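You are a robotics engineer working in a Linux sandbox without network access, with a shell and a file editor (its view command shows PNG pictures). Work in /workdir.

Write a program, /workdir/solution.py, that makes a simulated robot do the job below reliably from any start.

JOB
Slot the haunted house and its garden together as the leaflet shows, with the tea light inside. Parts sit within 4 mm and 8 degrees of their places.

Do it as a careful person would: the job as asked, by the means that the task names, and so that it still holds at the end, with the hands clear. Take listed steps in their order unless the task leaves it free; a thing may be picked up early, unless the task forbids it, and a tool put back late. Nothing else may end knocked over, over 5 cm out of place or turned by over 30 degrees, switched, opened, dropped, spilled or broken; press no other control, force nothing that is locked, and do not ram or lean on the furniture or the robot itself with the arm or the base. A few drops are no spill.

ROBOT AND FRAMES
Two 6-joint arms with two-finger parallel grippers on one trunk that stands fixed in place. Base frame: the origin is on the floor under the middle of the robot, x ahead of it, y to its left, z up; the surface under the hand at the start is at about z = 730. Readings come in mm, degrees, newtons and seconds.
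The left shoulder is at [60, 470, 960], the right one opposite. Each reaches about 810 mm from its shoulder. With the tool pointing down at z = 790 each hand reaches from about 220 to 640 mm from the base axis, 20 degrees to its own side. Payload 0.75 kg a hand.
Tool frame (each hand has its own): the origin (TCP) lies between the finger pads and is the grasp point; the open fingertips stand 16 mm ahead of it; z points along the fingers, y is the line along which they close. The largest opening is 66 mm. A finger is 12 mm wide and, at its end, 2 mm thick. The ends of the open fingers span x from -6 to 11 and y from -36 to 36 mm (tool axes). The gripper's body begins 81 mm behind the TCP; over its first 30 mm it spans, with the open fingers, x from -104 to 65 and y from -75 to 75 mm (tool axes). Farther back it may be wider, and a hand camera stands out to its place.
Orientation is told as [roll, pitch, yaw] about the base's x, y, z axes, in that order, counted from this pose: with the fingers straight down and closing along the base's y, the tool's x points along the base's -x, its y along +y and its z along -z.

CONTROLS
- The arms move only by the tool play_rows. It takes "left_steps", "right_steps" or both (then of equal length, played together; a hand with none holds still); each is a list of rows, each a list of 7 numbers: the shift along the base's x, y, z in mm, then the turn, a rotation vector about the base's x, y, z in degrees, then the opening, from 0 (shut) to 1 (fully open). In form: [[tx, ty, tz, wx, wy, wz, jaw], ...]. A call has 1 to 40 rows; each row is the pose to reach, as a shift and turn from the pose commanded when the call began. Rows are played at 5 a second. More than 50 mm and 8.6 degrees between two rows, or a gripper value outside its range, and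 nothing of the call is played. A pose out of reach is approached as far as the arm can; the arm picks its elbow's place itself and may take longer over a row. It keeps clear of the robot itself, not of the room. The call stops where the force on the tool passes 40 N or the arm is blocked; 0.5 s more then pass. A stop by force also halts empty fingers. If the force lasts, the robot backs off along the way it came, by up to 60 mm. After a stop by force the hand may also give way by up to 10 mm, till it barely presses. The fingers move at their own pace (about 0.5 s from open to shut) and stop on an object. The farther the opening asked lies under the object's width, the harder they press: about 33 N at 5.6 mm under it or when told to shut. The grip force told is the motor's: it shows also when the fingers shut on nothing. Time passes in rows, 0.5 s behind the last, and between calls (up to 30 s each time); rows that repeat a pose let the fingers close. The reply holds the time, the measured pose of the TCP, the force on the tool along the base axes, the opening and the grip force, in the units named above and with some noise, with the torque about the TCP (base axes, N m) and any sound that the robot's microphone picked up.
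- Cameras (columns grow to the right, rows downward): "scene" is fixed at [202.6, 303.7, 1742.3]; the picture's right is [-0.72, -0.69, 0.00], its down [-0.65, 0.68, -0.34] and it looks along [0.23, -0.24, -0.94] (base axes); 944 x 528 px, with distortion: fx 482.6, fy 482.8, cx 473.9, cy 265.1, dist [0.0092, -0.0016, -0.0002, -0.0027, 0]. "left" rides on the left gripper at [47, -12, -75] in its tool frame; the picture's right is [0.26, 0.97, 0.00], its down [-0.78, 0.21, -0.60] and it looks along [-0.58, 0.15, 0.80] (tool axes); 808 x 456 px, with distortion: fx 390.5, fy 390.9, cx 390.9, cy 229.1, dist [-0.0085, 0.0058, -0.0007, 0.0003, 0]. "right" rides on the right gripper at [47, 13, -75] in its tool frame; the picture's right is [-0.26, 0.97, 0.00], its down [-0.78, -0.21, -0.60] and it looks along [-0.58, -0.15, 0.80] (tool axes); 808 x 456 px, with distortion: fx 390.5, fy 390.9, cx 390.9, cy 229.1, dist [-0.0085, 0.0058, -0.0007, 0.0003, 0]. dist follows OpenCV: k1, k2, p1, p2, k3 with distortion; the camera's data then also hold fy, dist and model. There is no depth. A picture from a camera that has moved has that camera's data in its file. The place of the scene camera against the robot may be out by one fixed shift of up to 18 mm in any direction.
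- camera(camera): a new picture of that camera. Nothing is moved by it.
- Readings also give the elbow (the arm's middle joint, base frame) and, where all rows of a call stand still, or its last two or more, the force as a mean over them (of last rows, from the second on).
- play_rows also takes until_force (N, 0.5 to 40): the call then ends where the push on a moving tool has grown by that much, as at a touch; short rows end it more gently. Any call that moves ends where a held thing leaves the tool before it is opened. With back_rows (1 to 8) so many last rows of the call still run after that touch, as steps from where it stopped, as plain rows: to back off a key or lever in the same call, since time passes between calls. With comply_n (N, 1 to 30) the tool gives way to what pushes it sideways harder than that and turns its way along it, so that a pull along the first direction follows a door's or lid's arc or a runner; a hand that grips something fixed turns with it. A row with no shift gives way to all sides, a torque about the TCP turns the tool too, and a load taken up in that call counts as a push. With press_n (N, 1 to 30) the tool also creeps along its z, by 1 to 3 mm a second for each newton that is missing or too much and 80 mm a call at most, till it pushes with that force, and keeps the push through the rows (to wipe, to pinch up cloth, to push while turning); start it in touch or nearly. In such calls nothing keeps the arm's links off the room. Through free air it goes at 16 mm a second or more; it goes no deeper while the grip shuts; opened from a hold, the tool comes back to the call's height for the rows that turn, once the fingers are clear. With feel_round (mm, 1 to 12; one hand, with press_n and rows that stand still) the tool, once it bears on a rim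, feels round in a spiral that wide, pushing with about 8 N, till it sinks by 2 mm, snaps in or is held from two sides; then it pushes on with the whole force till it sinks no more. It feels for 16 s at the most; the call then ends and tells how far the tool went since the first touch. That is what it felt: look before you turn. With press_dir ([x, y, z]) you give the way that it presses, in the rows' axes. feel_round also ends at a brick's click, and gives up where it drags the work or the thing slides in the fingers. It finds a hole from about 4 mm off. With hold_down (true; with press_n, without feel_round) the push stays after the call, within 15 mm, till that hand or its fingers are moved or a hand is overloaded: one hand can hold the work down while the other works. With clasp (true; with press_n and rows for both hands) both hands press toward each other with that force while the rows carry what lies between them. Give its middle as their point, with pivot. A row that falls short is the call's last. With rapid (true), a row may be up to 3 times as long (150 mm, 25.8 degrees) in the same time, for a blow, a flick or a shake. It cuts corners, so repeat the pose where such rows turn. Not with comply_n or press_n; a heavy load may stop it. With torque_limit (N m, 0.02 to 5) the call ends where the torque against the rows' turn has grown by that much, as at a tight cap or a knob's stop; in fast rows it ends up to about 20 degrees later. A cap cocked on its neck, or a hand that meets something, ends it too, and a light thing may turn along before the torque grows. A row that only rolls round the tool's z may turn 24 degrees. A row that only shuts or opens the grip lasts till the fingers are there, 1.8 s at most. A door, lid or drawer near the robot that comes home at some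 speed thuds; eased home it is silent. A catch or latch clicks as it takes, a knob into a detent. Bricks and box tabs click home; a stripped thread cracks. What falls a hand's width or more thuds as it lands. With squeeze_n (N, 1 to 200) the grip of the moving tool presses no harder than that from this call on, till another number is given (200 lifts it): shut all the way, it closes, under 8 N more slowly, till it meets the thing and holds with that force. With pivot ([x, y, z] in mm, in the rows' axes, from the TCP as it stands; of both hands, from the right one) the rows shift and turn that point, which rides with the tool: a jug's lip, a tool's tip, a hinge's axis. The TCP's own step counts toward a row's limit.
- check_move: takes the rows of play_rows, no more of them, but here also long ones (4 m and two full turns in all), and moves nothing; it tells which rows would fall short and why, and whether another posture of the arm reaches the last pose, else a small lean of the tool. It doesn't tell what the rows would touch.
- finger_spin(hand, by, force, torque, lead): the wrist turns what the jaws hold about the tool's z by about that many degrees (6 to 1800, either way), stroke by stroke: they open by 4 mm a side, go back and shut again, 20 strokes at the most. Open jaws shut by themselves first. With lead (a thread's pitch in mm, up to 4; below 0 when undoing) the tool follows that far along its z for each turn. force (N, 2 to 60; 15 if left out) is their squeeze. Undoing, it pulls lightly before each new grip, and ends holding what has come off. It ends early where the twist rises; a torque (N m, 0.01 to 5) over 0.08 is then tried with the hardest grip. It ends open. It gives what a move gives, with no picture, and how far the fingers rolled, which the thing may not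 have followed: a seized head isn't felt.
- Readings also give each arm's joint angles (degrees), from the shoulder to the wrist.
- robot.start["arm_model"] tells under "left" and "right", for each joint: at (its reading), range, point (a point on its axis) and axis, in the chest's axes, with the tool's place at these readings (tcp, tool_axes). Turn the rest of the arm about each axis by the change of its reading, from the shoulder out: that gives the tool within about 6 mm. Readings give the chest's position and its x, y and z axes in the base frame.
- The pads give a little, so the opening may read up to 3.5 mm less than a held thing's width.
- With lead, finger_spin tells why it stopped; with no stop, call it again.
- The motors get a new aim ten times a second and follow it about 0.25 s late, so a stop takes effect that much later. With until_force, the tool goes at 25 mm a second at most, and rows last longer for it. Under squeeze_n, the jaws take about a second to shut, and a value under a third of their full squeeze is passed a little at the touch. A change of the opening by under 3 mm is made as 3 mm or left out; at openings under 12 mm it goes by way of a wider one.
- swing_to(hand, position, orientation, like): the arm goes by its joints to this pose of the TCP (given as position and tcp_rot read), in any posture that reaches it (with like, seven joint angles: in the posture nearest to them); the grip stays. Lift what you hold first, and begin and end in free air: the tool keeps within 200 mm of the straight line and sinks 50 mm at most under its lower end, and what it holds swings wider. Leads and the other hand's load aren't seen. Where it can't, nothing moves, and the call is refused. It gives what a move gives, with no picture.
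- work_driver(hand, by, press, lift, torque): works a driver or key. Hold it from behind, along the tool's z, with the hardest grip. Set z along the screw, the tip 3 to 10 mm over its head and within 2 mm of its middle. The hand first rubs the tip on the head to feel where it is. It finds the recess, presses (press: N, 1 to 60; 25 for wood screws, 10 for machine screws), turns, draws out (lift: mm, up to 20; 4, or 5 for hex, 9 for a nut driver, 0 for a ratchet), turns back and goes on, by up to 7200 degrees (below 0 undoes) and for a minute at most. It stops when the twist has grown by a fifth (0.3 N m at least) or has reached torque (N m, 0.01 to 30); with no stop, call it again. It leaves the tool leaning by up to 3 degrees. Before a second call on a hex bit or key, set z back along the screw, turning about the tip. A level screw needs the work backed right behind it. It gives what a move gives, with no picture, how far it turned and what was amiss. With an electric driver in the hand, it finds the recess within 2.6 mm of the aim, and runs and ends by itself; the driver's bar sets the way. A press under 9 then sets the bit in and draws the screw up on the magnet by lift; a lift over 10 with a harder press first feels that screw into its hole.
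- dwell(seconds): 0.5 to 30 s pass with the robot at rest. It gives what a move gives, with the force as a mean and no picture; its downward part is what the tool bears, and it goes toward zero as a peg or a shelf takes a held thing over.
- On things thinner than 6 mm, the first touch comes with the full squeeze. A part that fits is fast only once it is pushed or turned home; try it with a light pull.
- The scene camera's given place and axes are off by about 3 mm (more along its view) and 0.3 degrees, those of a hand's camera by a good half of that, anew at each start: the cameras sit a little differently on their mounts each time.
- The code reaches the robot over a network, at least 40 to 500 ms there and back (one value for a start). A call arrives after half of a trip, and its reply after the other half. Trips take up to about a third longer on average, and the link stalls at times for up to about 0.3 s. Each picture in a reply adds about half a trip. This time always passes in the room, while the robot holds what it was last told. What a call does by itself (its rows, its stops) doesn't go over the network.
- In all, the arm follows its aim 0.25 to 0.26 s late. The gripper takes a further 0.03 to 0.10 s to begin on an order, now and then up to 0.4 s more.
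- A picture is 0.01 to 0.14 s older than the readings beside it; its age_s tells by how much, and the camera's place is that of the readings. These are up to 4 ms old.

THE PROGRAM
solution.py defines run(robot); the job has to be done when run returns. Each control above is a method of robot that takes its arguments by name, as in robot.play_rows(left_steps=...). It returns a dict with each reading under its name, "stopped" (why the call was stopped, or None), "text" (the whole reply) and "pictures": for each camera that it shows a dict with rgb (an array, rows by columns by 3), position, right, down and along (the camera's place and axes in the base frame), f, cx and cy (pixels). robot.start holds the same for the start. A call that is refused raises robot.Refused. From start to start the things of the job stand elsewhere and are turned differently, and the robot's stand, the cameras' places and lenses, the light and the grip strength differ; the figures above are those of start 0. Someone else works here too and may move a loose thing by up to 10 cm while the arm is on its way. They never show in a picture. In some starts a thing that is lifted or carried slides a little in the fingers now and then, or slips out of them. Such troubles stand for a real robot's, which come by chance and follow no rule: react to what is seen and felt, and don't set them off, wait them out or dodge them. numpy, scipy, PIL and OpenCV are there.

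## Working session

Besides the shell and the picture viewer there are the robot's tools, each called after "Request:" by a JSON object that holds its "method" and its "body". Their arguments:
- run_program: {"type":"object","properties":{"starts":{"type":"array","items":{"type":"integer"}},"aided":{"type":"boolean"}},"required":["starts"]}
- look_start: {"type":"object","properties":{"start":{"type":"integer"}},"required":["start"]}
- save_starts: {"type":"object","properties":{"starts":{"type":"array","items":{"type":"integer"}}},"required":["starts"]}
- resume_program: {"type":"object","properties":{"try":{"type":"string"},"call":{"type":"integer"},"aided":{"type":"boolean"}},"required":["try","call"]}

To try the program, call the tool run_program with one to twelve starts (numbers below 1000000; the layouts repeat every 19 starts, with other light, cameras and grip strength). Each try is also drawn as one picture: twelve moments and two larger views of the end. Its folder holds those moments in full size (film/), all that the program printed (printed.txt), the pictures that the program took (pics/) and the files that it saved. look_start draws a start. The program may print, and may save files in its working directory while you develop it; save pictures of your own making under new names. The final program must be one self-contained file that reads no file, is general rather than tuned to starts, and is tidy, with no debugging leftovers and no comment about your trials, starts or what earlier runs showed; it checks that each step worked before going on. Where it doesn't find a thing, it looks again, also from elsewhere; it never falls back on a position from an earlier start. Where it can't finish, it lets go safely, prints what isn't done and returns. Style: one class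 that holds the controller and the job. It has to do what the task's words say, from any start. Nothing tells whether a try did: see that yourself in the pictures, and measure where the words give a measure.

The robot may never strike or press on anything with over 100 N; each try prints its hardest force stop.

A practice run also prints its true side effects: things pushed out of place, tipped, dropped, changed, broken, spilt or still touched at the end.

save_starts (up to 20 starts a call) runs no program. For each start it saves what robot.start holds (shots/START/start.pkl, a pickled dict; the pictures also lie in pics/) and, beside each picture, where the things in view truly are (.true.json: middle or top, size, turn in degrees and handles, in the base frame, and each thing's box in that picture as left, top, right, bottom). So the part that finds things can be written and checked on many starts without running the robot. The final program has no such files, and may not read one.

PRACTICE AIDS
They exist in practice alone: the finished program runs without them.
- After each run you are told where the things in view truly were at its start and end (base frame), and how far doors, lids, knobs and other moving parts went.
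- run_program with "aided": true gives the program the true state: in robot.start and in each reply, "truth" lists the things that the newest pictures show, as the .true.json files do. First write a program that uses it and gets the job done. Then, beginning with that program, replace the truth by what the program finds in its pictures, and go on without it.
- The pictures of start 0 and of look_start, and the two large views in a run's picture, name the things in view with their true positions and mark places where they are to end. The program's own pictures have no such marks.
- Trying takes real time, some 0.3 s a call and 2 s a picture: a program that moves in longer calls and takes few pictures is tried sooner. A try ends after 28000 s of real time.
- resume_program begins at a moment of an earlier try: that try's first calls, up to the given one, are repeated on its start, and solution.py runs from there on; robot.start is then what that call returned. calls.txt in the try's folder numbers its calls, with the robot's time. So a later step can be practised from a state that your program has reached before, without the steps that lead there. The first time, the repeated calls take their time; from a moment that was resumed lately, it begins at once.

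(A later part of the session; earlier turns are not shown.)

```bash
cd /workdir; cat runs/035_start151/printed.txt; cat dev/tr.sh; grep -n "side wall" runs/035_start151/trace.txt | head -5; W=190 dev/tr.sh 035_start151 "set_part.*side" | head -120
```

```text
At the side wall: the side wall doesn't go home.
At the side wall: the side wall doesn't go home.
At the side wall: the right arm stopped: stopped in row 13 (right hand): the held thing left the tool; the commanded pose is now the measured one.
At the side wall: the right arm finds no free way.
At the side wall: the right hand missed the side wall.
Looking the work over: the side wall doesn't get to its place.
At the window wall: the right hand missed the window wall.
At the window wall: the right hand missed the window wall.
At the window wall: the right hand missed the window wall.
At the window wall: the right hand missed the window wall.
At the window wall: the right hand missed the window wall.
At the window wall: the right hand missed the window wall.
FAIL too many mishaps
1 set 1946.4 cpu 204
#!/bin/bash
# tr.sh RUN from-pattern [to-pattern] : condensed trace
sed 's/  */ /g;s/\[ /[/g;s/ \]/]/g;s/^ [0-9]* //' /workdir/runs/$1/trace.txt | sed -n "/$2/,${3:+/}${3:-\$}${3:+/}p" | grep -v "${HIDE:- f [lr] \|> aim_at\|> inspect\|> let_go\|> grip\|> park\|> work_down\|^ File\| OFF \| grip [lr]}" | cut -c1-${W:-170}
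78:   175 c61     R side wall [21, 22] 0.97 [544.7 130.1 739.9  -0.7  -0.5  89.2]
80:   175 c61     R side wall [21, 22] 0.91 [546.1 257.5 740.2  -0.5  -0.6  89.2]
102:   214 c69  T side wall [544.7 130.1 739.9  -0.7  -0.5  89.2]
105:   214 c69  T side wall [546.1 257.5 740.2  -0.5  -0.6  89.2]
281:   457 c163  TASK 3 side wall cpu 86
c163 > set_part side wall
c163 > keep_track side wall
c166 M38 ok [56] 495/0.94 | side wall 203/0.97 [-2.2 1.4 -2. 0.9 0.8 -0.] | rack 68/0.97 [-0.4 0.1 -0.9 -0.3 0.1 0.2]
c166 > advance side wall side wall
c166 PLAN side wall left handover 23.9 tcp [-49. 0. 62.] dir [0.77 0. -0.64]
c170 M39 ok [57] 311/0.89 | side wall 70/0.85 [-0.4 -0.5 -0.7 -0.4 0.1 0.1] | rack 144/0.99 [0.5 -0.6 -0.9 0.1 -0.3 -0.1]
c172 > lift left rack
c174 M40 ok [58] 247/0.90 | rack 134/0.99 [0.9 0.4 0.3 0. -0. -0.3]
c174 > hand_over left
c176 > find_in_hand left
c178 M41 ok [59] 246/0.93 | side wall 246/0.93 [-3.4 -2.4 -9.7 0.2 4.3 -0.1]
c182 M42 ok [60] 57/0.90 | side wall 57/0.90 [0. 0.6 0.3 -0. -0. -0.1]
c187 > advance side wall side wall
c187 PLAN side wall right straight 3.0 tcp [-14. -0. 54.] dir [-0.17 0. -0.98]
c187 > seat right side wall
c194 M43 ok [61, 62] 1614/0.87 | side wall 27/1.00 215/0.96 [2.1 -0.4 -0.9 0.2 -0.4 0.2] | base 391/0.94 655/0.91 [0.4 -1.5 -0.6 0. -0.2 -0.]
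c195 at [3.2 -0.3 58.3 0.3 -0.4 0.3] aim [0. 0. 66. 0. 0. 0.]
c196 at [-0.5 -0.5 47.2 0. -0. 0.1] aim [0. 0.3 47.3 0. 0. 0.]
c197 at [0.2 -0.4 36.8 -0.3 0.1 0.] aim [0. 1.4 36.2 0. 0. 0.]
c198 at [-0.3 -1.2 30.3 -0.6 0.3 0.3] aim [0. 2. 25.8 0. 0. 0.]
c199 at [-1.8 -1.1 30.1 -0.7 0.5 0.2] aim [0. 2. 19.3 0. 0. 0.]
c202 M44 ok [63, 64] 1084/0.78 | side wall 23/0.85 173/0.94 [0.4 -0.1 0.7 0.3 -0.5 0.3] | base 210/0.75 609/0.96 [0. -0. 0.2 -0. 0. -0.]
c202 > wiggle right side wall
c203 at [-0.4 -0.9 29.6 -0.4 0.5 0.] aim [0. 2. 26.2 0. 0. 0.]
c204 at [-2.8 -1.1 26.8 -0.9 0.7 0.1] aim [0. 2. 18.6 0. 0. 0.]
c207 M45 ok [65, 66] 1046/0.77 | side wall 22/0.79 172/0.96 [3.5 -0. 2. 0.4 -4.7 0.3] | base 184/0.69 603/0.97 [-0. 0.3 -0.2 -0. 0. -0.]
c207 > wiggle right side wall
c208 at [-1.4 0.2 26.1 -0.3 0.4 0.1] aim [0. 2. 23.9 0. 0. 0.]
c209 at [-3.8 -0.3 23.9 -0.6 0.8 0.1] aim [0. 2. 15.1 0. 0. 0.]
c212 M46 ok [67, 68] 986/0.79 | side wall 31/0.89 162/0.91 [5.7 0. 3.7 0.4 -7.8 0.6] | base 139/0.81 598/0.98 [1. -2.4 0.2 -0.1 -0. 0.4]
c212 > wiggle right side wall
c213 at [-1.7 0.3 22.8 -0.4 0.5 0.2] aim [0. 2. 22.1 0. 0. 0.]
c214 at [-2.1 0. 15.5 -0.3 0.4 0.4] aim [0. 2. 11.8 0. 0. 0.]
c215 at [-1.6 0.5 10.1 -0.3 0.8 0.4] aim [0. 2. 4.5 0. 0. 0.]
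c216 at [-2.3 0.2 8.1 -0.2 0.8 0.8] aim [0. 2. -0.9 0. 0. 0.]
c219 M47 ok [69, 70] 1041/0.87 | side wall 36/0.97 132/0.86 [6.3 -0.1 4.2 0.5 -8.7 0.2] | base 137/0.90 450/0.98 [1.9 -4.9 0.1 0.1 -0. 0.8]
c219 > wiggle right side wall
c220 at [-1.6 -0.3 12.4 0.4 0.6 1.4] aim [0. 2. 7.2 0. 0. 0.]
c221 at [-1.8 -0. 12.4 0.5 0.8 1.6] aim [0. 2. 1.4 0. 0. 0.]
c224 M48 ok [71, 72] 764/0.64 | side wall 27/0.79 146/0.91 [3.1 -0.1 1.4 0.8 -3.9 -0.4] | base 98/0.84 408/0.94 [0.5 -2.4 0.2 -0.2 -0. -0.4]
c224 > wiggle right side wall
c225 at [2. -5.3 15.9 0.7 0.5 2.5] aim [0. 2. 8.8 0. 0. 0.]
c226 at [2.5 -4.6 15.8 1. 0.8 2.7] aim [0. 2. 4.9 0. 0. 0.]
c229 M49 ok [73, 74] 764/0.64 | side wall 38/0.83 137/0.86 [0.5 -0.6 -0.1 0.4 -0.1 -0.7] | base 88/0.97 422/0.95 [-3.2 -0.8 0.1 -0. -0. 0.9]
c229 > wiggle right side wall
c230 at [0.1 -1.3 15.6 0.5 0.5 1.4] aim [0. 2. 10.7 0. 0. 0.]
c231 at [-0.1 -1.2 15.5 0.7 0.8 1.9] aim [0. 2. 4.6 0. 0. 0.]
c234 M50 ok [75, 76] 765/0.65 | side wall 38/0.81 143/0.87 [0.4 -0.4 0.2 0.6 -0. -1.] | base 104/0.87 430/0.92 [-0. 0.3 -0.2 -0. 0.2 -0.6]
c234 ! seat the side wall doesn't go home
c234 > recover side wall
c238 > find_in_hand right
c240 M51 ok [77] 183/0.96 | side wall 183/0.96 [-0.9 1.8 -2. -0.2 1.4 1.1]
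c240 > keep_track base
c242 M52 ok [78] 1000/0.64 | base 948/0.94 [-1. -0.4 -0.1 0.3 0. 0.3]
c242 > advance side wall side wall
c242 PLAN side wall right handover 15.5 tcp [-14. -1. 52.] dir [-0.57 -0.01 -0.82]
c242 > hand_over right
c244 > find_in_hand right
c246 M53 ok [79] 216/0.93 | side wall 216/0.93 [-0.6 -4.7 1.8 -0.6 -0.1 0.1]
c250 M54 ok [80] 65/0.80 | side wall 65/0.80 [-0.7 1.7 0.2 0.3 0.1 0.2]
c255 > advance side wall side wall
c255 PLAN side wall left handover 9.3 tcp [-2. 0. 9.] dir [-0. 0. 1.]
c255 > hand_over left
c258 > find_in_hand left
c261 M55 ok [81] 235/0.94 | side wall 235/0.94 [0.1 -2.8 -0.9 0.1 0.2 0.3]
c265 M56 ok [82] 55/0.81 | side wall 55/0.81 [1.3 2.3 -0.1 0.2 -0. -0.4]
c270 > advance side wall side wall
c270 PLAN side wall right straight 1.7 tcp [18. -0. 59.] dir [0.26 -0. -0.97]
c270 > seat right side wall
c277 M57 ok [83, 84] 1165/0.63 | side wall 70/0.80 204/0.96 [-3.6 -0.8 -1.4 -0.1 0. 0.2] | base 141/0.75 689/0.86 [-0.7 0.4 -0.1 -0.1 -0.1 -0.1]
c278 at [-0.9 0.2 64.1 0.1 0.1 -0.1] aim [0. 0. 66. 0. 0. 0.]
c279 at [-0.6 -1.1 51. -0.5 0.3 0.] aim [0. 0. 53.1 0. 0. 0.]
c280 at [-0.3 -1.7 39.3 0.2 0. -0.3] aim [-0. -1. 40. 0. 0. 0.]
c281 at [-1.6 -2.7 26. -0.1 0.5 0.1] aim [-0. -2. 28.3 0. 0. 0.]
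c282 at [-1.8 -2.7 12.5 -0. 0.3 0.1] aim [-0. -2. 15. 0. 0. 0.]
c283 at [-1. -2.1 1.4 0.2 0.1 -0.] aim [-0. -2. 1.5 0. 0. 0.]
c284 at [0.6 -0.7 -0.7 0.2 -0.2 -0.] aim [-0. -2. -3. 0. 0. 0.]
c287 M58 ok [85, 86] 1009/0.73 | side wall 47/0.84 160/0.92 [-0.8 -0.9 0.9 -0.4 0.3 0.] | base 118/0.70 636/0.94 [0.6 -0.4 -0. 0.1 0.2 0.]
c291 M59 ok [87] 948/0.70 | side wall 195/0.94 [0.9 0.2 -1. -0.5 -0.1 0.1] | base 710/0.94 [-0.5 0.9 -0.6 0.1 -0.1 0.2]
c291 TASK 4 side wall cpu 109
c291 > set_part side wall
c291 > keep_track side wall
c293 M60 ok [88] 406/0.94 | side wall 203/0.98 [-1.5 0.9 1.3 0.8 0.2 0.] | rack 149/1.00 [0.1 -1.3 1.1 0.1 0.1 -0.1]
c293 > advance side wall side wall
c293 PLAN side wall left handover 16.2 tcp [-37. 0. 55.] dir [0.91 0. -0.42]
c297 M61 ok [89] 65/0.86 | side wall 36/0.77 [1.2 -0.1 -0.9 -0. 0.1 0.1] | rack 29/1.00 [0. 1.3 -1. -0. -0.2 0.2]
c299 > lift left rack
c301 M62 ok [90] 66/0.96 | rack 53/0.96 [0.4 0.1 -0. -0. 0. 0.2]
c301 > hand_over left
c303 > find_in_hand left
c306 M63 ok [91] 238/0.98 | side wall 238/0.98 [-2.6 -1.1 -3.5 0.2 0.3 0.2]
c310 M64 ok [92] 73/0.73 | side wall 73/0.73 [1.2 0.4 1. -0. -0. -0.3]
c315 > advance side wall side wall
c315 PLAN side wall right straight 1.2 tcp [6. -0. 59.] dir [0.09 0. -1.]
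c315 > seat right side wall
c320 M65 ok [93, 94] 1392/0.69 | side wall 62/0.91 206/0.92 [-0.9 -0.2 -0.5 -0. 0.2 -0.] | base 180/0.76 732/0.90 [-0. 0. 0.8 -0.1 -0. -0.2]
c321 at [1.1 0.1 66.3 -0.1 -0.2 0.1] aim [0. 0. 66. 0. 0. 0.]
c322 at [-0.3 -0.3 56.8 -0.1 0. 0.2] aim [0. 0. 55.3 0. 0. 0.]
c323 at [0.8 0.5 46.3 0.1 -0.2 0.2] aim [0. 0.4 45.8 0. 0. 0.]
c324 at [0.2 0.9 35.8 -0. 0.1 0.] aim [0. 1.5 35.3 0. 0. 0.]
c325 at [1.1 2.6 26.2 0.2 -0.2 -0.1] aim [0. 2. 24.8 0. 0. 0.]
c326 at [0.2 2.2 16.4 0.1 0. -0.1] aim [0. 2. 15.2 0. 0. 0.]
c327 at [3.6 3.3 15.6 0.5 -0.8 0.3] aim [0. 2. 5.4 0. 0. 0.]
c330 M66 ok [95, 96] 1288/0.69 | side wall 52/0.74 158/0.90 [-3.4 -0.3 1.1 -0.2 3.6 -0.] | base 107/0.72 735/0.88 [0.3 -0.2 0.2 0.1 0.1 0.1]
c330 > wiggle right side wall
c331 at [0.5 1.7 14.8 0.3 -0.1 -0.1] aim [0. 2. 12.3 0. 0. 0.]
c332 at [3. 2.5 14.5 0.2 -0.8 0.2] aim [0. 2. 3.8 0. 0. 0.]
c335 M67 ok [97, 98] 1260/0.69 | side wall 51/0.73 164/0.96 [-1.9 -0.3 0.7 -0.4 2.1 -0.] | base 100/0.62 721/0.88 [0.1 0. -0.1 0. 0.1 0.1]
c335 > wiggle right side wall
c336 at [-0.2 1.3 13.9 0. -0.1 -0.] aim [0. 2. 11.1 0. 0. 0.]
c337 at [3.9 2.7 13.9 0.4 -1. 0.1] aim [0. 2. 2.9 0. 0. 0.]
c340 M68 ok [99, 100] 1101/0.62 | side wall 54/0.76 143/0.95 [-2.4 -0.4 0.7 -0.4 3. -0.1] | base 99/0.66 735/0.90 [-1. 0.2 1.1 -0.1 0.1 -0.2]
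c340 > wiggle right side wall
c341 at [1.9 3.1 12.3 0.1 -0.4 0.] aim [0. 2. 9.3 0. 0. 0.]
c342 at [4.2 4. 12.2 0.5 -1. 0.2] aim [0. 2. 1.3 0. 0. 0.]
c345 M69 ok [101, 102] 1134/0.64 | side wall 45/0.74 153/0.93 [-1.5 -0.6 0.3 -0.7 1.7 -0.3] | base 109/0.69 742/0.89 [0.5 0.3 -0.8 0. -0.1 0.1]
c345 > wiggle right side wall
c346 at [3.7 1.1 15.1 0.3 -0.6 -0.1] aim [0. 2. 9.1 0. 0. 0.]
c347 at [4.7 1.9 14.9 0.5 -0.9 -0.2] aim [0. 2. 4.1 0. 0. 0.]
c350 M70 ok [103, 104] 1165/0.66 | side wall 54/0.76 154/0.96 [-2.6 -0.5 0.7 -0.6 3.1 -0.3] | base 116/0.78 752/0.92 [0. 0.1 -0.2 -0.1 -0.1 -0.]
```

```bash
cd /workdir; W=190 dev/tr.sh 035_start151 "set_part.*window" "TASK 3" | head -70; cat dev/ov.py; python3 dev/ov.py 035_start151 2 1.0 43 44 46 48
```

```text
c109 > set_part window wall
c109 > keep_track window wall
c112 M25 ok [39] 623/0.89 | window wall 290/0.94 [0.6 1.3 -0.9 0.4 -0.3 -0.1] | rack 72/0.96 [-0.4 0.3 -0.9 0.7 0.3 0.2]
c112 > advance window wall window wall
c112 PLAN window wall left straight 4.5 tcp [16. 0. 84.] dir [-0.71 0. -0.71]
c117 M26 ok [40] 468/0.83 | window wall 96/0.73 [0.5 0.7 -1.6 -0.5 0.2 -0.1] | rack 58/1.00 [-0.7 1. -1.6 -0.3 -0.3 -0.1]
c119 > lift left rack
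c121 M27 ok [41] 342/0.87 | rack 49/1.00 [-0.3 0.2 0.3 -0.2 -0.1 0.1]
c121 > seat left window wall
c125 M28 ok [42, 43] 1471/0.95 | window wall 75/0.93 308/0.94 [2.4 0.2 2.4 0. 0.1 0.] | base 310/0.97 758/0.95 [-0.9 -0.4 -0.9 0.1 0.1 -0.1]
c125 > peck left
c126 at [-1.3 0.5 -1.2 -0.2 0.3 0.] aim [0. 0. -4. 0. 0. 0.]
c127 at [-0.3 -0.6 -7.2 0.3 -0.2 0.1] aim [-0. 0. -7.2 0. 0. 0.]
c128 at [-0.7 -1. -1.1 0.1 0.4 0.4] aim [0. 0. -3. 0. 0. 0.]
c131 M29 ok [44, 45] 1319/0.95 | window wall 44/0.80 242/0.94 [1. 1.5 -0.4 0.9 -0.7 -0.6] | base 320/0.97 688/0.96 [0.6 0.1 -0.1 -0.1 0. -0.2]
c135 M30 BAD [46] 856/0.81 | window wall 127/0.42 [0. -0. 0. 0. -0. -0.] | base 701/0.96 [0. 0. -0. 0. -0. -0.]
c135 > keep_track window wall
c138 M31 ok [47] 791/0.98 | window wall 283/0.99 [-0.6 -1.1 0.5 3.6 0.2 0.] | base 461/0.96 [0.7 0.8 0.3 0.1 0. 0.]
c138 TASK 2 door wall cpu 82
c138 > set_part door wall
c138 > keep_track door wall
c141 M32 ok [48] 683/0.96 | door wall 323/0.97 [-0.4 -0.4 1.7 0.7 0.2 0.1] | rack 39/1.00 [1.1 0.4 1.3 -0.1 -0.1 -0.1]
c141 > advance door wall door wall
c141 PLAN door wall left straight 5.0 tcp [16. 0. 84.] dir [-0.71 0. -0.71]
c144 M33 ok [49] 327/0.81 | door wall 95/0.58 [-0.1 0.9 -0.4 -0.2 0. -0.1] | rack 58/1.00 [-0.2 0.3 -0.4 0.1 0.1 0.]
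c146 > lift left rack
c148 M34 ok [50] 131/0.94 | rack 50/1.00 [0.2 0.2 1.3 0.4 0.1 -0.]
c148 > seat left door wall
c153 M35 ok [51, 52] 1633/0.93 | door wall 66/0.73 304/0.88 [-0.7 0.4 -0. 0.3 0.2 -0.3] | base 255/0.97 799/0.96 [0.1 -0.8 -0.2 -0.2 -0.1 -0.]
c153 > peck left
c154 at [-0.9 -0.2 -1.9 -0.1 0.1 0.1] aim [0. 0. -4. 0. 0. 0.]
c155 at [-0.4 -0.6 -6.7 0.1 0. -0.1] aim [-0. 0. -7.2 0. 0. 0.]
c156 at [-1.2 -0.5 -0.2 -0.2 0.4 -0.2] aim [0. 0. -3. 0. 0. 0.]
c159 M36 ok [53, 54] 1467/0.95 | door wall 58/0.71 257/0.95 [1.3 0.9 -0. 0.7 -0.9 -0.6] | base 220/0.97 733/0.99 [0.1 -0.1 -0.1 0. 0. 0.]
c163 M37 ok [55] 1131/0.95 | door wall 286/0.97 [0. -1.4 0.1 -1.2 0.3 0.3] | base 736/0.94 [0. 1. 0.5 0.2 0.1 0.]
c163 TASK 3 side wall cpu 86
c628 > set_part window wall
c628 > keep_track window wall
c630 M154 BAD [183] 498/0.53 | window wall 22/0.09 [-0. 0. 0. -0. 0. 0.] | base 292/0.82 [-0. 0. 0. -0. -0. 0.]
c630 > find_on_support window wall
c630 M155 ok [183] 498/0.53 | base 292/0.82 [-0.2 0.4 0.5 -0. 0. -0.]
c630 M156 BAD [183] 34/0.14 | window wall 34/0.14 [0. 0. -0. 0. 0. -0.]
c632 M157 BAD [184] 582/0.49 | window wall 23/0.09 [0. 0. -0. 0. 0. -0.] | base 403/0.86 [0. -0. -0. -0. -0. 0.]
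c632 > find_on_support window wall
c632 M158 ok [184] 582/0.49 | base 403/0.86 [0.2 -0.1 0.1 0. 0. 0.]
c632 M159 BAD [184] 34/0.13 | window wall 34/0.13 [-0. -0. 0. 0. 0. 0.]
c634 M160 ok [185] 1056/0.66 | base 795/0.97 [0.8 0.8 0. -0.1 -0. -0.]
c636 M161 BAD [186] 428/0.40 | window wall 28/0.11 [-0. 0. 0. -0. 0. 0.] | base 224/0.73 [-0. 0. 0. -0. -0. -0.]
c636 > find_on_support window wall
c636 M162 BAD [186] 428/0.40 | base 224/0.73 [-0. 0. 0. -0. -0. -0.]
c638 M163 BAD [187] 455/0.40 | window wall 14/0.05 [-0. 0. 0. -0. 0. 0.] | base 232/0.79 [-0. 0. 0. -0. -0. -0.]
c638 > find_on_support window wall
c638 M164 BAD [187] 455/0.40 | base 232/0.79 [-0. 0. 0. -0. -0. -0.]
c638 > seek window wall
c640 M165 ok [188] 1017/0.75 | base 574/0.86 [-0.8 -1.3 -0.8 0. -0.1 0.] | rack 125/0.98 [-1.5 -0.4 -0.3 0.1 -0. -0.2] | rack 83/0.99 [-0.2 -0.5 -0.4 0.1 -0. 0.1]
c640 R window wall [188] 0.65 [534.5 -45.8 751.3 82.4 51.7 42.6]
c642 M166 ok [189] 206/0.64 | window wall 206/0.64 [0.7 0.1 0.2 -0.1 -0.1 0.4]
c642 SEEK window wall True [535. -45.3 751.4 82.6 51.3 42.9] normal [-0.06 1. -0.07]
c642 > advance window wall window wall
c642 PLAN window wall right handover 17.2 pinch 21 tcp [10. -14. 10.] dir [-0.5 0.87 -0.]
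c645 M167 ok [190] 96/0.56 | window wall 96/0.56 [-0.9 -0.4 0.1 -0. -0.1 0.1]
c651 ! grip the right hand missed the window wall
c651 > recover window wall
c656 > keep_track window wall
c659 M168 ok [191] 191/0.64 | window wall 191/0.64 [1.4 0.3 0.9 0.3 -0.1 -0.2]
c659 > advance window wall window wall
c659 PLAN window wall right handover 15.6 pinch 21 tcp [10. -14. 10.] dir [-0.5 0.87 -0.]
c662 M169 ok [192] 78/0.51 | window wall 78/0.51 [-0.8 -0.5 0. -0.5 -0.1 0.]
c668 ! grip the right hand missed the window wall
c668 > recover window wall
import sys;sys.path.insert(0,'/workdir/dev')
import cv2;from mont import mont
run,cols,scale=sys.argv[1],int(sys.argv[2]),float(sys.argv[3]);ims=[]
for n in sys.argv[4:]:
    im=cv2.imread(f'/workdir/runs/{run}/ov/%03d.jpg'%int(n))
    for k in range(0,im.shape[1],808):
        p=im[:,k:k+808].copy();cv2.putText(p,n,(5,30),0,1,(0,255,255),2);ims.append(p)
mont(ims,'/workdir/pics/g.png',cols,scale)
```

View /workdir/pics/g.png

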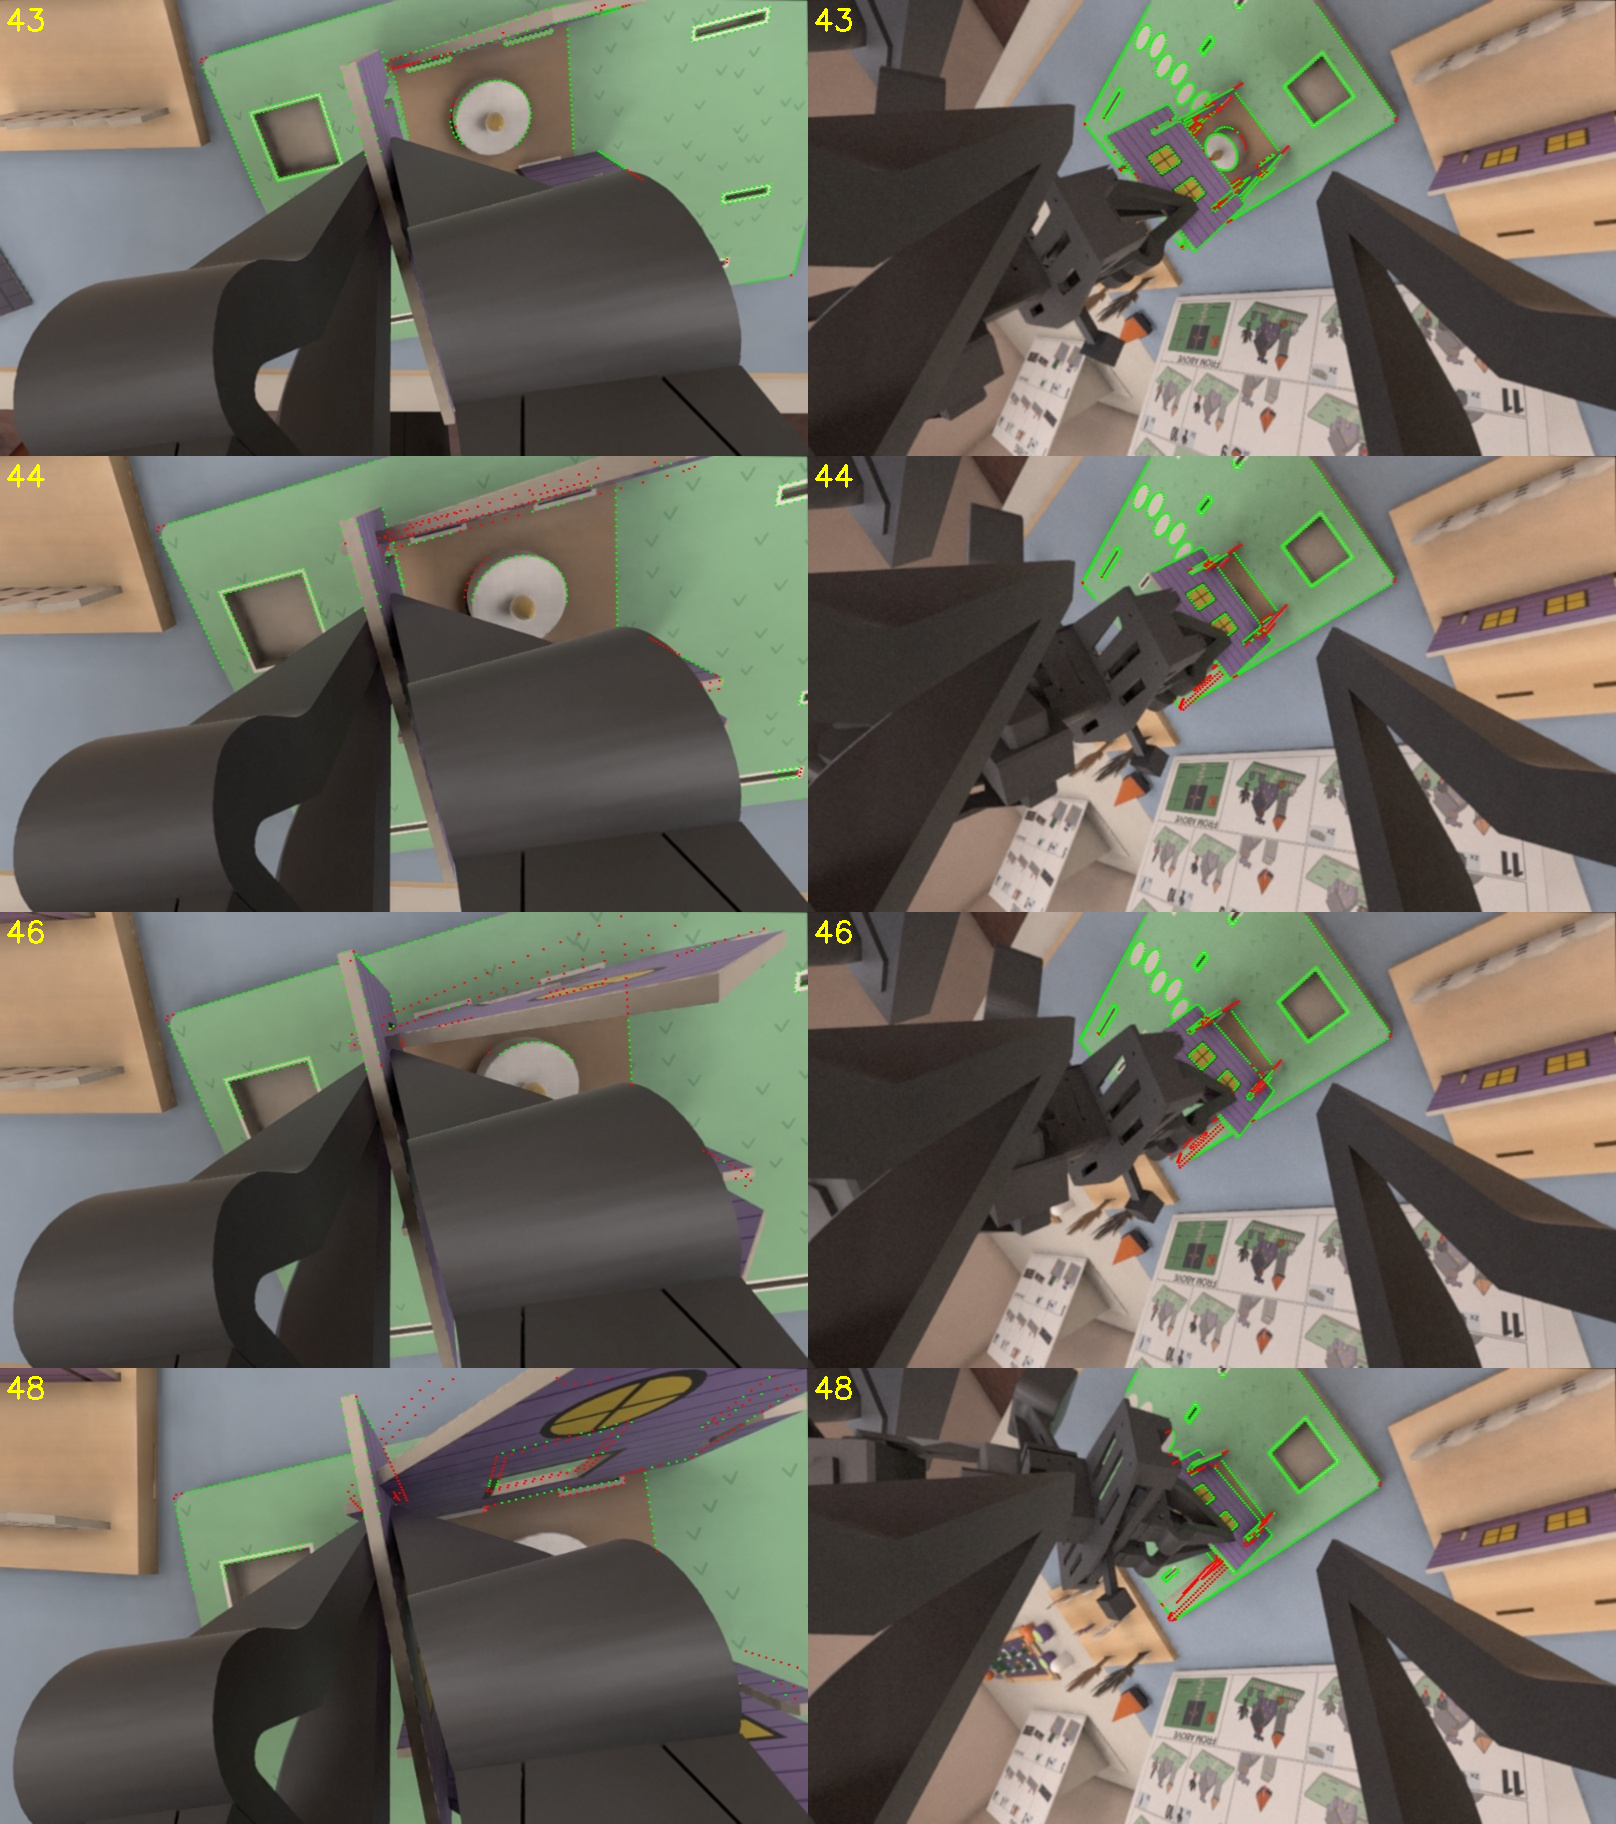

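```bash
cd /workdir; cat src/e_space.py; grep -n "wall" src/c_shapes.py
```

```text
# ---------------------------------------------------------- parts and grasps

ROOMY, LIFT, HOVER = 60.0, 30.0, 13.0
BOARDS = ("base", "rack", "leaflet")
TASK_NUMBERS = itertools.count()


def distance_to(model, points):
    """About how far points of a model's frame lie outside it."""
    points = points.astype(np.float32)
    gaps = [functools.reduce(np.maximum, (points @ plane[:3] + plane[3]
                                          for plane in planes.astype(np.float32)))
            for planes in model.blocks]
    if model.sheet is not None:
        beside = -on_sheet(model.sheet, points[..., 0], points[..., 2])
        before = np.abs(points[..., 1]) - CARD / 2
        gaps.append(np.hypot(np.maximum(before, 0), np.maximum(beside, 0)))
    return functools.reduce(np.minimum, gaps)


def outside_by(thing, points):
    return distance_to(thing.shape, carry(inverse(world(thing)), points))


def gaps_between(model, poses, obstacles, enough=ROOMY):
    """For each pose of a model, its distance from the nearest obstacle, up to enough."""
    gaps = np.full(len(poses), float(enough))
    for obstacle in obstacles:
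        relative = inverse(world(obstacle)) @ poses
        distance = distance_to(obstacle.shape, carry(relative, model.middle[None])[:, 0])
        near = np.flatnonzero((distance < model.radius + gaps) & (gaps > 0))
        for chunk in np.array_split(near, 1 + len(near) // 200) if len(near) else ():
            distance = distance_to(obstacle.shape, carry(relative[chunk], model.centres))
            bound = np.minimum(gaps[chunk], (distance + model.reaches).min(1))
            rows, bunches = np.nonzero(distance - model.reaches < bound[:, None])
            points = carry(relative[chunk[rows]], model.bunches[bunches])
            found = distance_to(obstacle.shape, points)
            np.minimum.at(gaps, chunk[rows], (found - model.paddings[bunches]).min(-1))
    return gaps


def zone(name, *blocks):
    """Room to keep out of. Each of its blocks is given by the planes that bound it."""
    return frame(name, shape=Record(blocks=[np.array(block) for block in blocks], sheet=None))


def floor_at(z):
    return zone("floor", [(*Z, -z)])


def clutter_beside(rack):
    """The bench beyond a rack's outer end, where other people's things stand: low ones near by,
    taller ones farther out."""
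    x, y, z = rack.local[:3, 3]
    return zone("clutter", *([(*-np.sign(y) * Y, abs(y) + out), (*-X, x - 70), (*Z, -z - height)]
                             for out, height in ((160, 42), (310, 130))))


STAND = zone("stand", [(*X, -180), (*Z, -840)])


def crowding(hands, rise, opening, obstacles):
    """A cost for how near a gripper comes to things as it rises from each pose."""
    gaps = np.full(len(hands), 11.5)
    for height in np.linspace(0, rise, 2 + int(rise / 25)):
        free = gaps > 0
        gaps[free] = np.minimum(gaps[free], gaps_between(
            gripper(opening), shift(height * Z) @ hands[free], obstacles, 11.5))
    return np.where(gaps > 0, 12 / (np.abs(gaps) + 0.5) - 1, np.inf)


def passing_gaps(giver_opening, taker_opening, takes):
    """For poses of one gripper in the other's frame: their least gap as either backs off."""
    giver, gaps = [frame("gripper", shape=gripper(giver_opening))], np.full(len(takes), 14.0)
    for giving, taking in ((0, 0), (40, 0), (0, 40), (20, 0), (0, 20)):
        free = gaps > 4
        poses = shift(giving * Z) @ takes[free] @ shift(-taking * Z)
        gaps[free] = np.minimum(gaps[free], gaps_between(gripper(taker_opening), poses, giver, 14))
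    return gaps


def awkwardness(side, hands, rise):
    """A cost for an arm's postures as it rises from each pose."""
    low, high = (strain(joints_for(side, shift(height * Z) @ hands)) for height in (0, rise))
    return low + 0.3 * high + (angle_between(hands[:, :3, 2], -Z) / 50) ** 2


def varied(poses, costs, count):
    """The indices of the cheapest poses, leaving out those much like a cheaper one."""
    order = np.argsort(costs)[:np.isfinite(costs).sum()]
    cells = np.c_[poses[order, :3, 3] / 10, poses[order, :3, 2] * 5, poses[order, :3, 0]].round()
    return order[np.sort(np.unique(cells, axis=0, return_index=True)[1])][:count]


def grasps_at(points, yaws, bite, leans=np.arange(0, 360, 5)):
    """Tool poses round closing axes that pass through points; the tips reach bite beyond."""
    approach = turn(Y, leans) @ TOOL_DOWN @ shift((-2.5, 0, bite - FINGERTIP))
    axes = shift(np.array(points, float))[:, None] @ turn(Z, np.array(yaws, float))
    return (axes[:, :, None] @ approach).reshape(-1, 4, 4)


def new_style(width, grasps, costs=0, slack=16, squeeze=200, pinch=False, weak=False):
    """A way to hold a thing that is so wide between the fingers: its grasps, and their costs.
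    A weak one will do to carry the thing, but not to work it into its place."""
    return Record(width=width, grasps=grasps, costs=costs + np.zeros(len(grasps)), pinch=pinch,
                  opening=min(FULL_OPENING, round(width + slack)), snug=round(width + 5),
                  squeeze=squeeze, weak=weak or pinch)


def by_faces(model):
    """The grasps by a card's faces that keep enough of it between the pads, even if it sags."""
    pitch = max(4.0, model.radius / 12)
    points = grid(np.arange(-13, 14) * pitch, [0], np.arange(-4, 115, pitch))
    grasps = grasps_at(points[on_sheet(model.sheet, points[:, 0], points[:, 2]) > 1], [0], 5)

    def covered(across, along, sag=0):
        spots = carry(grasps, grid(across, [0], along))
        return (on_sheet(model.sheet, spots[..., 0], spots[..., 2] + sag) > 0).mean(1)

    pads, sagged = (covered((-2.5, 2.5, 7.5), range(-3, 16, 3), sag) for sag in (0, 12))
    good = ((pads > 0.48) & (covered((-2.5, 2.5, 7.5), (10, 14)) > 0.8)
            & (covered([2.5], (-10, -30)) == 0))
    centres = carry(grasps, [(2.5, 0, 8)])[:, 0]
    costs = (5 * (1 - pads) ** 2 + 2 * (1 - sagged) ** 2 + length(centres - model.middle) / 80
             + (centres[:, 0] / 22) ** 2)
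    return new_style(CARD, grasps[good], costs[good])


def by_edges(model):
    """The gentle pinches by two edges that lift a card from lying flat: a style for each width."""
    leans, across, along = np.arange(-45, 46, 15), np.arange(-6, 7, 2), np.arange(-90, 90, 0.5)
    raised = np.tile(6 * np.abs(np.sin(np.radians(leans))), 2)[:, None] * Z
    hands, found = shift(raised) @ grasps_at([-CARD / 2 * Z], (0, 180), 0, leans), {}
    for angle, offset in grid(np.arange(0, 180, 15), np.arange(-51, 52, 3)):
        strip = shift(model.middle) @ turn(X, 90) @ turn(Z, angle) @ shift(offset * X)
        points = carry(strip, grid(across, along, [0]))
        inside = (on_sheet(model.sheet, points[:, 0], points[:, 2]) > 0).reshape(len(across), -1)
        ends = np.flatnonzero(np.diff(inside.any(0)))
        for first, last in itertools.product(ends[::2], ends[1::2]):
            width, bearing = 3 * round((last - first) / 6), inside[:, (first + 2, last - 1)]
            opposed = across[bearing.all(1)]
            if 9 <= width < FULL_OPENING and len(opposed) and abs(opposed.mean()) < 4.5:
                cost = (6 - 3 * bearing.mean() + abs(opposed.mean()) / 4 + abs(offset) / 15
                        + max(0, width - 52) / 4)
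                middle = strip @ shift((along[first] + along[last] + 0.5) / 2 * Y)
                found.setdefault(width, []).append((middle @ hands, np.full(len(hands), cost)))
    return [new_style(width, *map(np.concatenate, zip(*pinches)), squeeze=6, pinch=True)
            for width, pinches in found.items()]


def straddling(hand, style):
    """The poses by which open fingers come down on the ground at both sides of a flat card. Where
    it barely fits between them, one comes down first and pushes it clear of the other."""
    aside = max(0, 5.5 - (style.opening - style.width) / 2)
    stages = [(aside, 7, 1), (aside, -1.5, 1), (-aside, -1.5, 1), (-aside, -3, 0), (-aside, -3, 0)]
    sideways, heights, tilts = staged(stages, (0, 7, 14, 20, 22)).T
    leaning = about((0, style.opening / 2, FINGERTIP), turn(X, 1.3 * aside * tilts))
    return shift(heights[:, None] * Z) @ hand @ shift(sideways[:, None] * Y) @ leaning


def toe_of(model):
    """The outer corner of a card's tabs; None if it has none."""
    foot = np.abs(model.cloud[model.cloud[:, 2] < 1 - TAB, 0]).max(initial=0)
    return (foot, CARD / 2, -TAB) if foot else None


def nesting(toe, corner, sweep=1.0):
    """The poses over its hole's rim by which a block, tilted on to one toe, comes down inside the
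    hole, slides into that corner of it, and rights itself."""
    inset, overrun = sweep * np.outer((-4, 2.7), corner)
    stages = [(0, 0, HOVER, 0), (*inset, 3, 7), (*inset, -2.5, 7), (*overrun, -2.7, 7),
              (*overrun / 2, -5, 3), (0, 0, -6, 0)]
    steps = staged(stages, (0, 6, 11, 19, 26, 30))
    tilts = turn(X, -steps[:, 3] * corner[1]) @ turn(Y, steps[:, 3] * corner[0])
    return shift(steps[:, :3]) @ about(np.multiply(toe, (*corner, 1)), tilts)


def resting(model, tilt, key):
    """How a thing rests on a level top after a tilt, and the colour that gives it away there."""
    pose = moved((0, 0, 0, *tilt))
    pivot = carry(pose, key.point if key else model.middle)
    return shift(-np.r_[pivot[:2], carry(pose, model.cloud)[:, 2].min()]) @ pose, key


def new_kind(model, turns, styles=(), toe=None, key=None, falls=()):
    """What things of one kind share: they look alike after each of so many turns about their z,
    are held in those styles, the usual one first, have a foot with that toe to go into a hole,
    and may lie tilted in those ways after a fall."""
    return Record(shape=model, turns=turn(Z, np.arange(turns) * 360 / turns), styles=styles,
                  toe=toe, key=key, rests=[resting(model, 0 * Z, key)],
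                  falls=[resting(model, tilt, key) for tilt in falls])


def part_kind(model, turns, styles, *traits, **more):
    """A kind, without the grasps in which the open gripper would touch the part itself."""
    for way in styles:
        gaps = gaps_between(gripper(way.opening), way.grasps, [frame("part", shape=model)], 8)
        free = gaps > (min(2, (way.opening - way.width) / 2 - 1.5) if way.pinch else 5)
        way.grasps, way.costs = way.grasps[free], way.costs[free]
    return new_kind(model, turns, [way for way in styles if len(way.grasps)], *traits, **more)


def card_kind(model):
    key = key_colour(model.colour, model.middle[2], model.radius / 2, 0.2)
    found = part_kind(model, 2, [by_faces(model), *by_edges(model)], toe_of(model), key, [90 * X])
    found.rests = []
    return found


def kinds():
    def stacked(width, heights, bite, yaws=(0,), cost=0, rising_cost=0, **more):
        grasps = grasps_at([(0, 0, z) for z in heights], yaws, bite)
        costs = cost + rising_cost * (np.array(heights) - heights[0])
        return [new_style(width, grasps, np.repeat(costs, len(grasps) // len(heights)), **more)]

    leans = np.arange(-40, 41, 5)
    rims = np.vstack([grasps_at([(-142.25, 50, -1.5)], (90, 270), 3.5, leans),
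                      grasps_at([(-116, 84.25, -1.5)], (0, 180), 3.5, leans)])
    found = {
        **{name: card_kind(model) for name, model in cards().items()},
        "tea light": part_kind(tea_light(), 24, stacked(36, (12, 14), 5, rising_cost=0.35),
                               (12.7, 12.7, 0), falls=[90 * Y]),
        "roof": part_kind(roof(), 2, stacked(20, range(66, 83, 4), 8, (0, 90), rising_cost=0.15),
                          key=key_colour(BRICK, 78, 8, 0.5), falls=[90 * X, 118 * Y]),
        "tower": part_kind(tower(), 4, stacked(36, range(20, 105, 12), 9), (18, 18, 0)),
        "cap": part_kind(cap(), 4, stacked(43.2, (6, 8), 6, squeeze=15)
                         + stacked(27, [32], 2, cost=5, squeeze=8, weak=True), (13, 13, -9),
                         key_colour(ORANGE, 25, 12, 0.4), [52 * Y, 113 * Y]),
        "base": new_kind(garden(), 1, [new_style(15.5, rims, slack=30)],
                         key=key_colour(GREEN, 0, 70, 0.25)),
        "rack": new_kind(slab(82.5, 120.5, WOOD, GRAIN), 2, key=key_colour(WOOD, 0, 60, 0.4)),
        "leaflet": new_kind(leaflet(), 1)}
    found["tower"].rests.append(resting(tower(), 90 * Y, key_colour(YELLOW, 66, 36, 0.015)))
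    return found


def middle_of(thing):
    return carry(world(thing), thing.shape.middle)


def is_card(thing):
    return thing.shape.sheet is not None


def lies_flat(thing):
    return is_card(thing) and abs(world(thing)[2, 1]) > 0.5


def give_of(part, pose, seated):
    """How a grasp may be off a part's true pose: a card leans in its slot, a loose solid
    swivels in the closing fingers."""
    if is_card(part) and abs(pose[2, 1]) < 0.5:
        return about(-TAB / 2 * Z, turn(X, np.array([0, -2.5, 2.5])))
    return turn(Z, np.array([0.0] if seated or len(part.kind.turns) != 4 else [0, -14, 14]))


def reach_costs(part):
    """Roughly, how awkward it is for each arm to take a part from above."""
    hands = world(part) @ part.kind.turns[:, None] @ part.kind.styles[0].grasps[::5]
    hands = hands[hands[..., 2, 2] < -0.55]
    return [awkwardness(side, hands, LIFT).min(initial=99) for side in MIRROR]


def at(x, y, z, yaw=0):
    return shift((x, y, z)) @ turn(Z, yaw)


def new_task(name, on, place, depth, guide=None, slides=False, hug=0 * Z):
    """A part, what it is set on, its place there, and how far it goes into that place. It may be
    guided there by a part that it crosses, be free to slide along the roof's ridge, or hug an
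    edge that leads it into its slit."""
    return Record(name=name, on=on, place=place, depth=depth, guide=guide, slides=slides, hug=hug,
                  number=next(TASK_NUMBERS))


LEAFLET = [
    new_task("tea light", "base", at(-15, 38, -4), 4),
    new_task("window wall", "base", at(-15, 72, 0), TAB),
    new_task("door wall", "base", at(-15, 4, 0), TAB),
    new_task("side wall", "base", at(-57, 38, 0, 90), 62, hug=2 * X),
    new_task("side wall", "base", at(27, 38, 0, 90), 62, hug=-2 * X),
    new_task("roof", "base", at(-15, 38, 55.5), 12, slides=True),
    new_task("bat", "roof", at(0, 0, 84.4), TAB, slides=True),
    new_task("tower", "base", at(-116, 50, -10), 10),
    new_task("cap", "tower", at(0, 0, 114), 9),
    new_task("black tree", "base", at(98, 52, 0), TAB),
    new_task("brown tree", "base", at(98, 52, 0, 90), 102, guide="black tree"),
    new_task("gravestone", "base", at(56, -38, 0), TAB),
    new_task("gravestone", "base", at(116, -38, 0), TAB),
    new_task("pumpkin", "base", at(-62, -38, 0), TAB),
    new_task("ghost", "base", at(-118, -38, 0), TAB),
    new_task("fence", "base", at(-95, -82, 0), TAB),
    new_task("fence", "base", at(84, -82, 0), TAB),
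]
TASK_OF = {task.name: task for task in LEAFLET}
# The steps in which to seek a set part that is free to slide or to lean.
DRIFTS = {"roof": (0, 5, 0, 0, 0, 0), "black tree": (0, 0, 0, 2, 0, 0)}


50:    walls = [(np.array([(*a, low), (*b, low), (*b, high), (*a, high)]), rim_colour)
52:    return [(level(outline, high), colour), (level(outline[::-1], low), colour)] + walls
163:def gable_wall(opening, frame_around, windows):
191:        "door wall": gable_wall(mirrored([(10, 0), (10, 26), (0, 36)]),
194:        "window wall": gable_wall(rectangle(0, 34, 13, 13), rectangle(0, 34, 15.5, 15.5), []),
195:        "side wall": card([(30.2, 0), (32.2, 2), (32.2, 30), (35.8, 30), (35.8, 2), (37.8, 0),
```

```bash
cd /workdir; sed -n 160,200p src/c_shapes.py; for r in runs/03[2345]_*; do r=$(basename $r); echo -n "$r: "; W=200 dev/tr.sh $r "TASK 3" "TASK 5" | grep "> seat\|> wiggle\|! \|TASK" | awk '{printf "%s ", ($2=="TASK")?"|":($2=="!")?"!":substr($3,1,1)}'; echo; done
```

```text
    return [(middle + u, v) for u, v in (flipped(right) + right if middle else right)]


def gable_wall(opening, frame_around, windows):
    half = tab(9, 24) + [(54, 0), (54, 46), (45.8, 46), (43.8, 44), (43.8, 30), (40.2, 30),
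                         (40.2, 70), (0, 115)]
    prints = [(oval(0, 82, 9.6, 9.6), YELLOW, ANY), (opening, ANY, INK),
              (frame_around, INK, PURPLE)]
    return card(half, PURPLE, prints + windows, [opening])


def slit(depth):
    return [(0, depth), (1.8, depth), (1.8, 2), (3.8, 0)]


def overgrown(model):
    """A card whose edges at the foot aren't sought, as moss is printed over them."""
    model.colours[np.abs(model.points[:, 2] - 0.5) < 4.5] = ANY
    return model


def cards():
    picket = [(8.6, 24), (0, 33)]
    gaps = [mark for u in (8.6, 25.8) for v, half in ((2.4, 2.3), (12.35, 3.35))
            for mark in pair(rectangle(u, v, 2.2, half), INK, WHITE)]
    boughs = [(19.5, 0), (10.5, 10.3), (9.7, 38), (26, 44.5), (38, 61), (20, 54), (30.5, 72),
              (31.5, 91), (13, 66), (14.7, 86), (8, 102)]
    grin = [(0, 6.4), (7.2, 7.4), (13.2, 14.3), (7, 11.9), (5, 13.8), (2.7, 11.3)]
    epitaph = [(rectangle(0, v, half, 0.7), INK, GREY)
               for v, half in ((11, 10), (15.5, 8), (20, 10))]
    return {
        "door wall": gable_wall(mirrored([(10, 0), (10, 26), (0, 36)]),
                                mirrored([(12.4, 0), (12.4, 27), (0, 39.3)]),
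                                pair(rectangle(24, 50, 7, 9), YELLOW, ANY)),
        "window wall": gable_wall(rectangle(0, 34, 13, 13), rectangle(0, 34, 15.5, 15.5), []),
        "side wall": card([(30.2, 0), (32.2, 2), (32.2, 30), (35.8, 30), (35.8, 2), (37.8, 0),
                           (47, 0), (47, 63)], PURPLE,
                          pair(rectangle(14, 36, 7.2, 10.3), YELLOW, ANY)),
        "bat": card(tab(5.5) + [(8.5, 0), (6, 9), (14, 13), (21, 10), (28.7, 14.8), (24, 29),
                                (7, 21), (5, 32), (0, 27)], VIOLET),
        "black tree": card(tab(14) + boughs + [(u, 102 - v) for u, v in slit(54)[::-1]], BLACK),
032_start100: | s w | s | 
032_start101: | s ! s w | s | 
032_start102: | s w | s | 
032_start103: | s ! s | s | 
032_start104: | s | s | 
032_start105: | s | ! ! ! ! 
032_start106: | s | ! s | 
032_start107: | s w | s w w | 
032_start96: | s | s | 
032_start97: | s | s | 
032_start98: | s | s w w w | 
032_start99: | s w | s ! s | 
033_start108: | s | s | 
033_start109: | s | s | 
033_start110: | s | s | 
033_start111: | s w | s | 
033_start112: | s | s | 
033_start113: 
033_start114: | s | s | 
033_start115: | s | s | 
033_start116: | s w | s w w | 
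033_start118: | s | s | 
033_start119: | s | s w | 
033_start120: | s | s | 
034_start121: | s | s ! s w | 
034_start122: | s ! ! s w w w w | s | 
034_start123: | s w w w w w w ! s w w w w w w ! s w w w w w w ! ! ! 
034_start124: | s w | s w | 
034_start125: | s w w | ! s | 
034_start126: | s ! | s | 
034_start127: 
034_start128: | s | s w | 
034_start129: | s | s ! s | 
034_start130: | s | s | 
034_start131: | ! s | s | 
034_start132: 
035_start133: 
035_start135: | s w | s | 
035_start139: | s | s | 
035_start140: | s | s | 
035_start141: | s | s | 
035_start142: | s w | s w | 
035_start144: | s | s w | 
035_start146: | s | s | 
035_start148: | s | s w w | 
035_start149: | s | s | 
035_start150: | s w | s | 
035_start151: | s w w w w w w ! s | s w w w w w w ! s w w w w s w ! ! s ! ! | ! ! ! ! ! ! 
```

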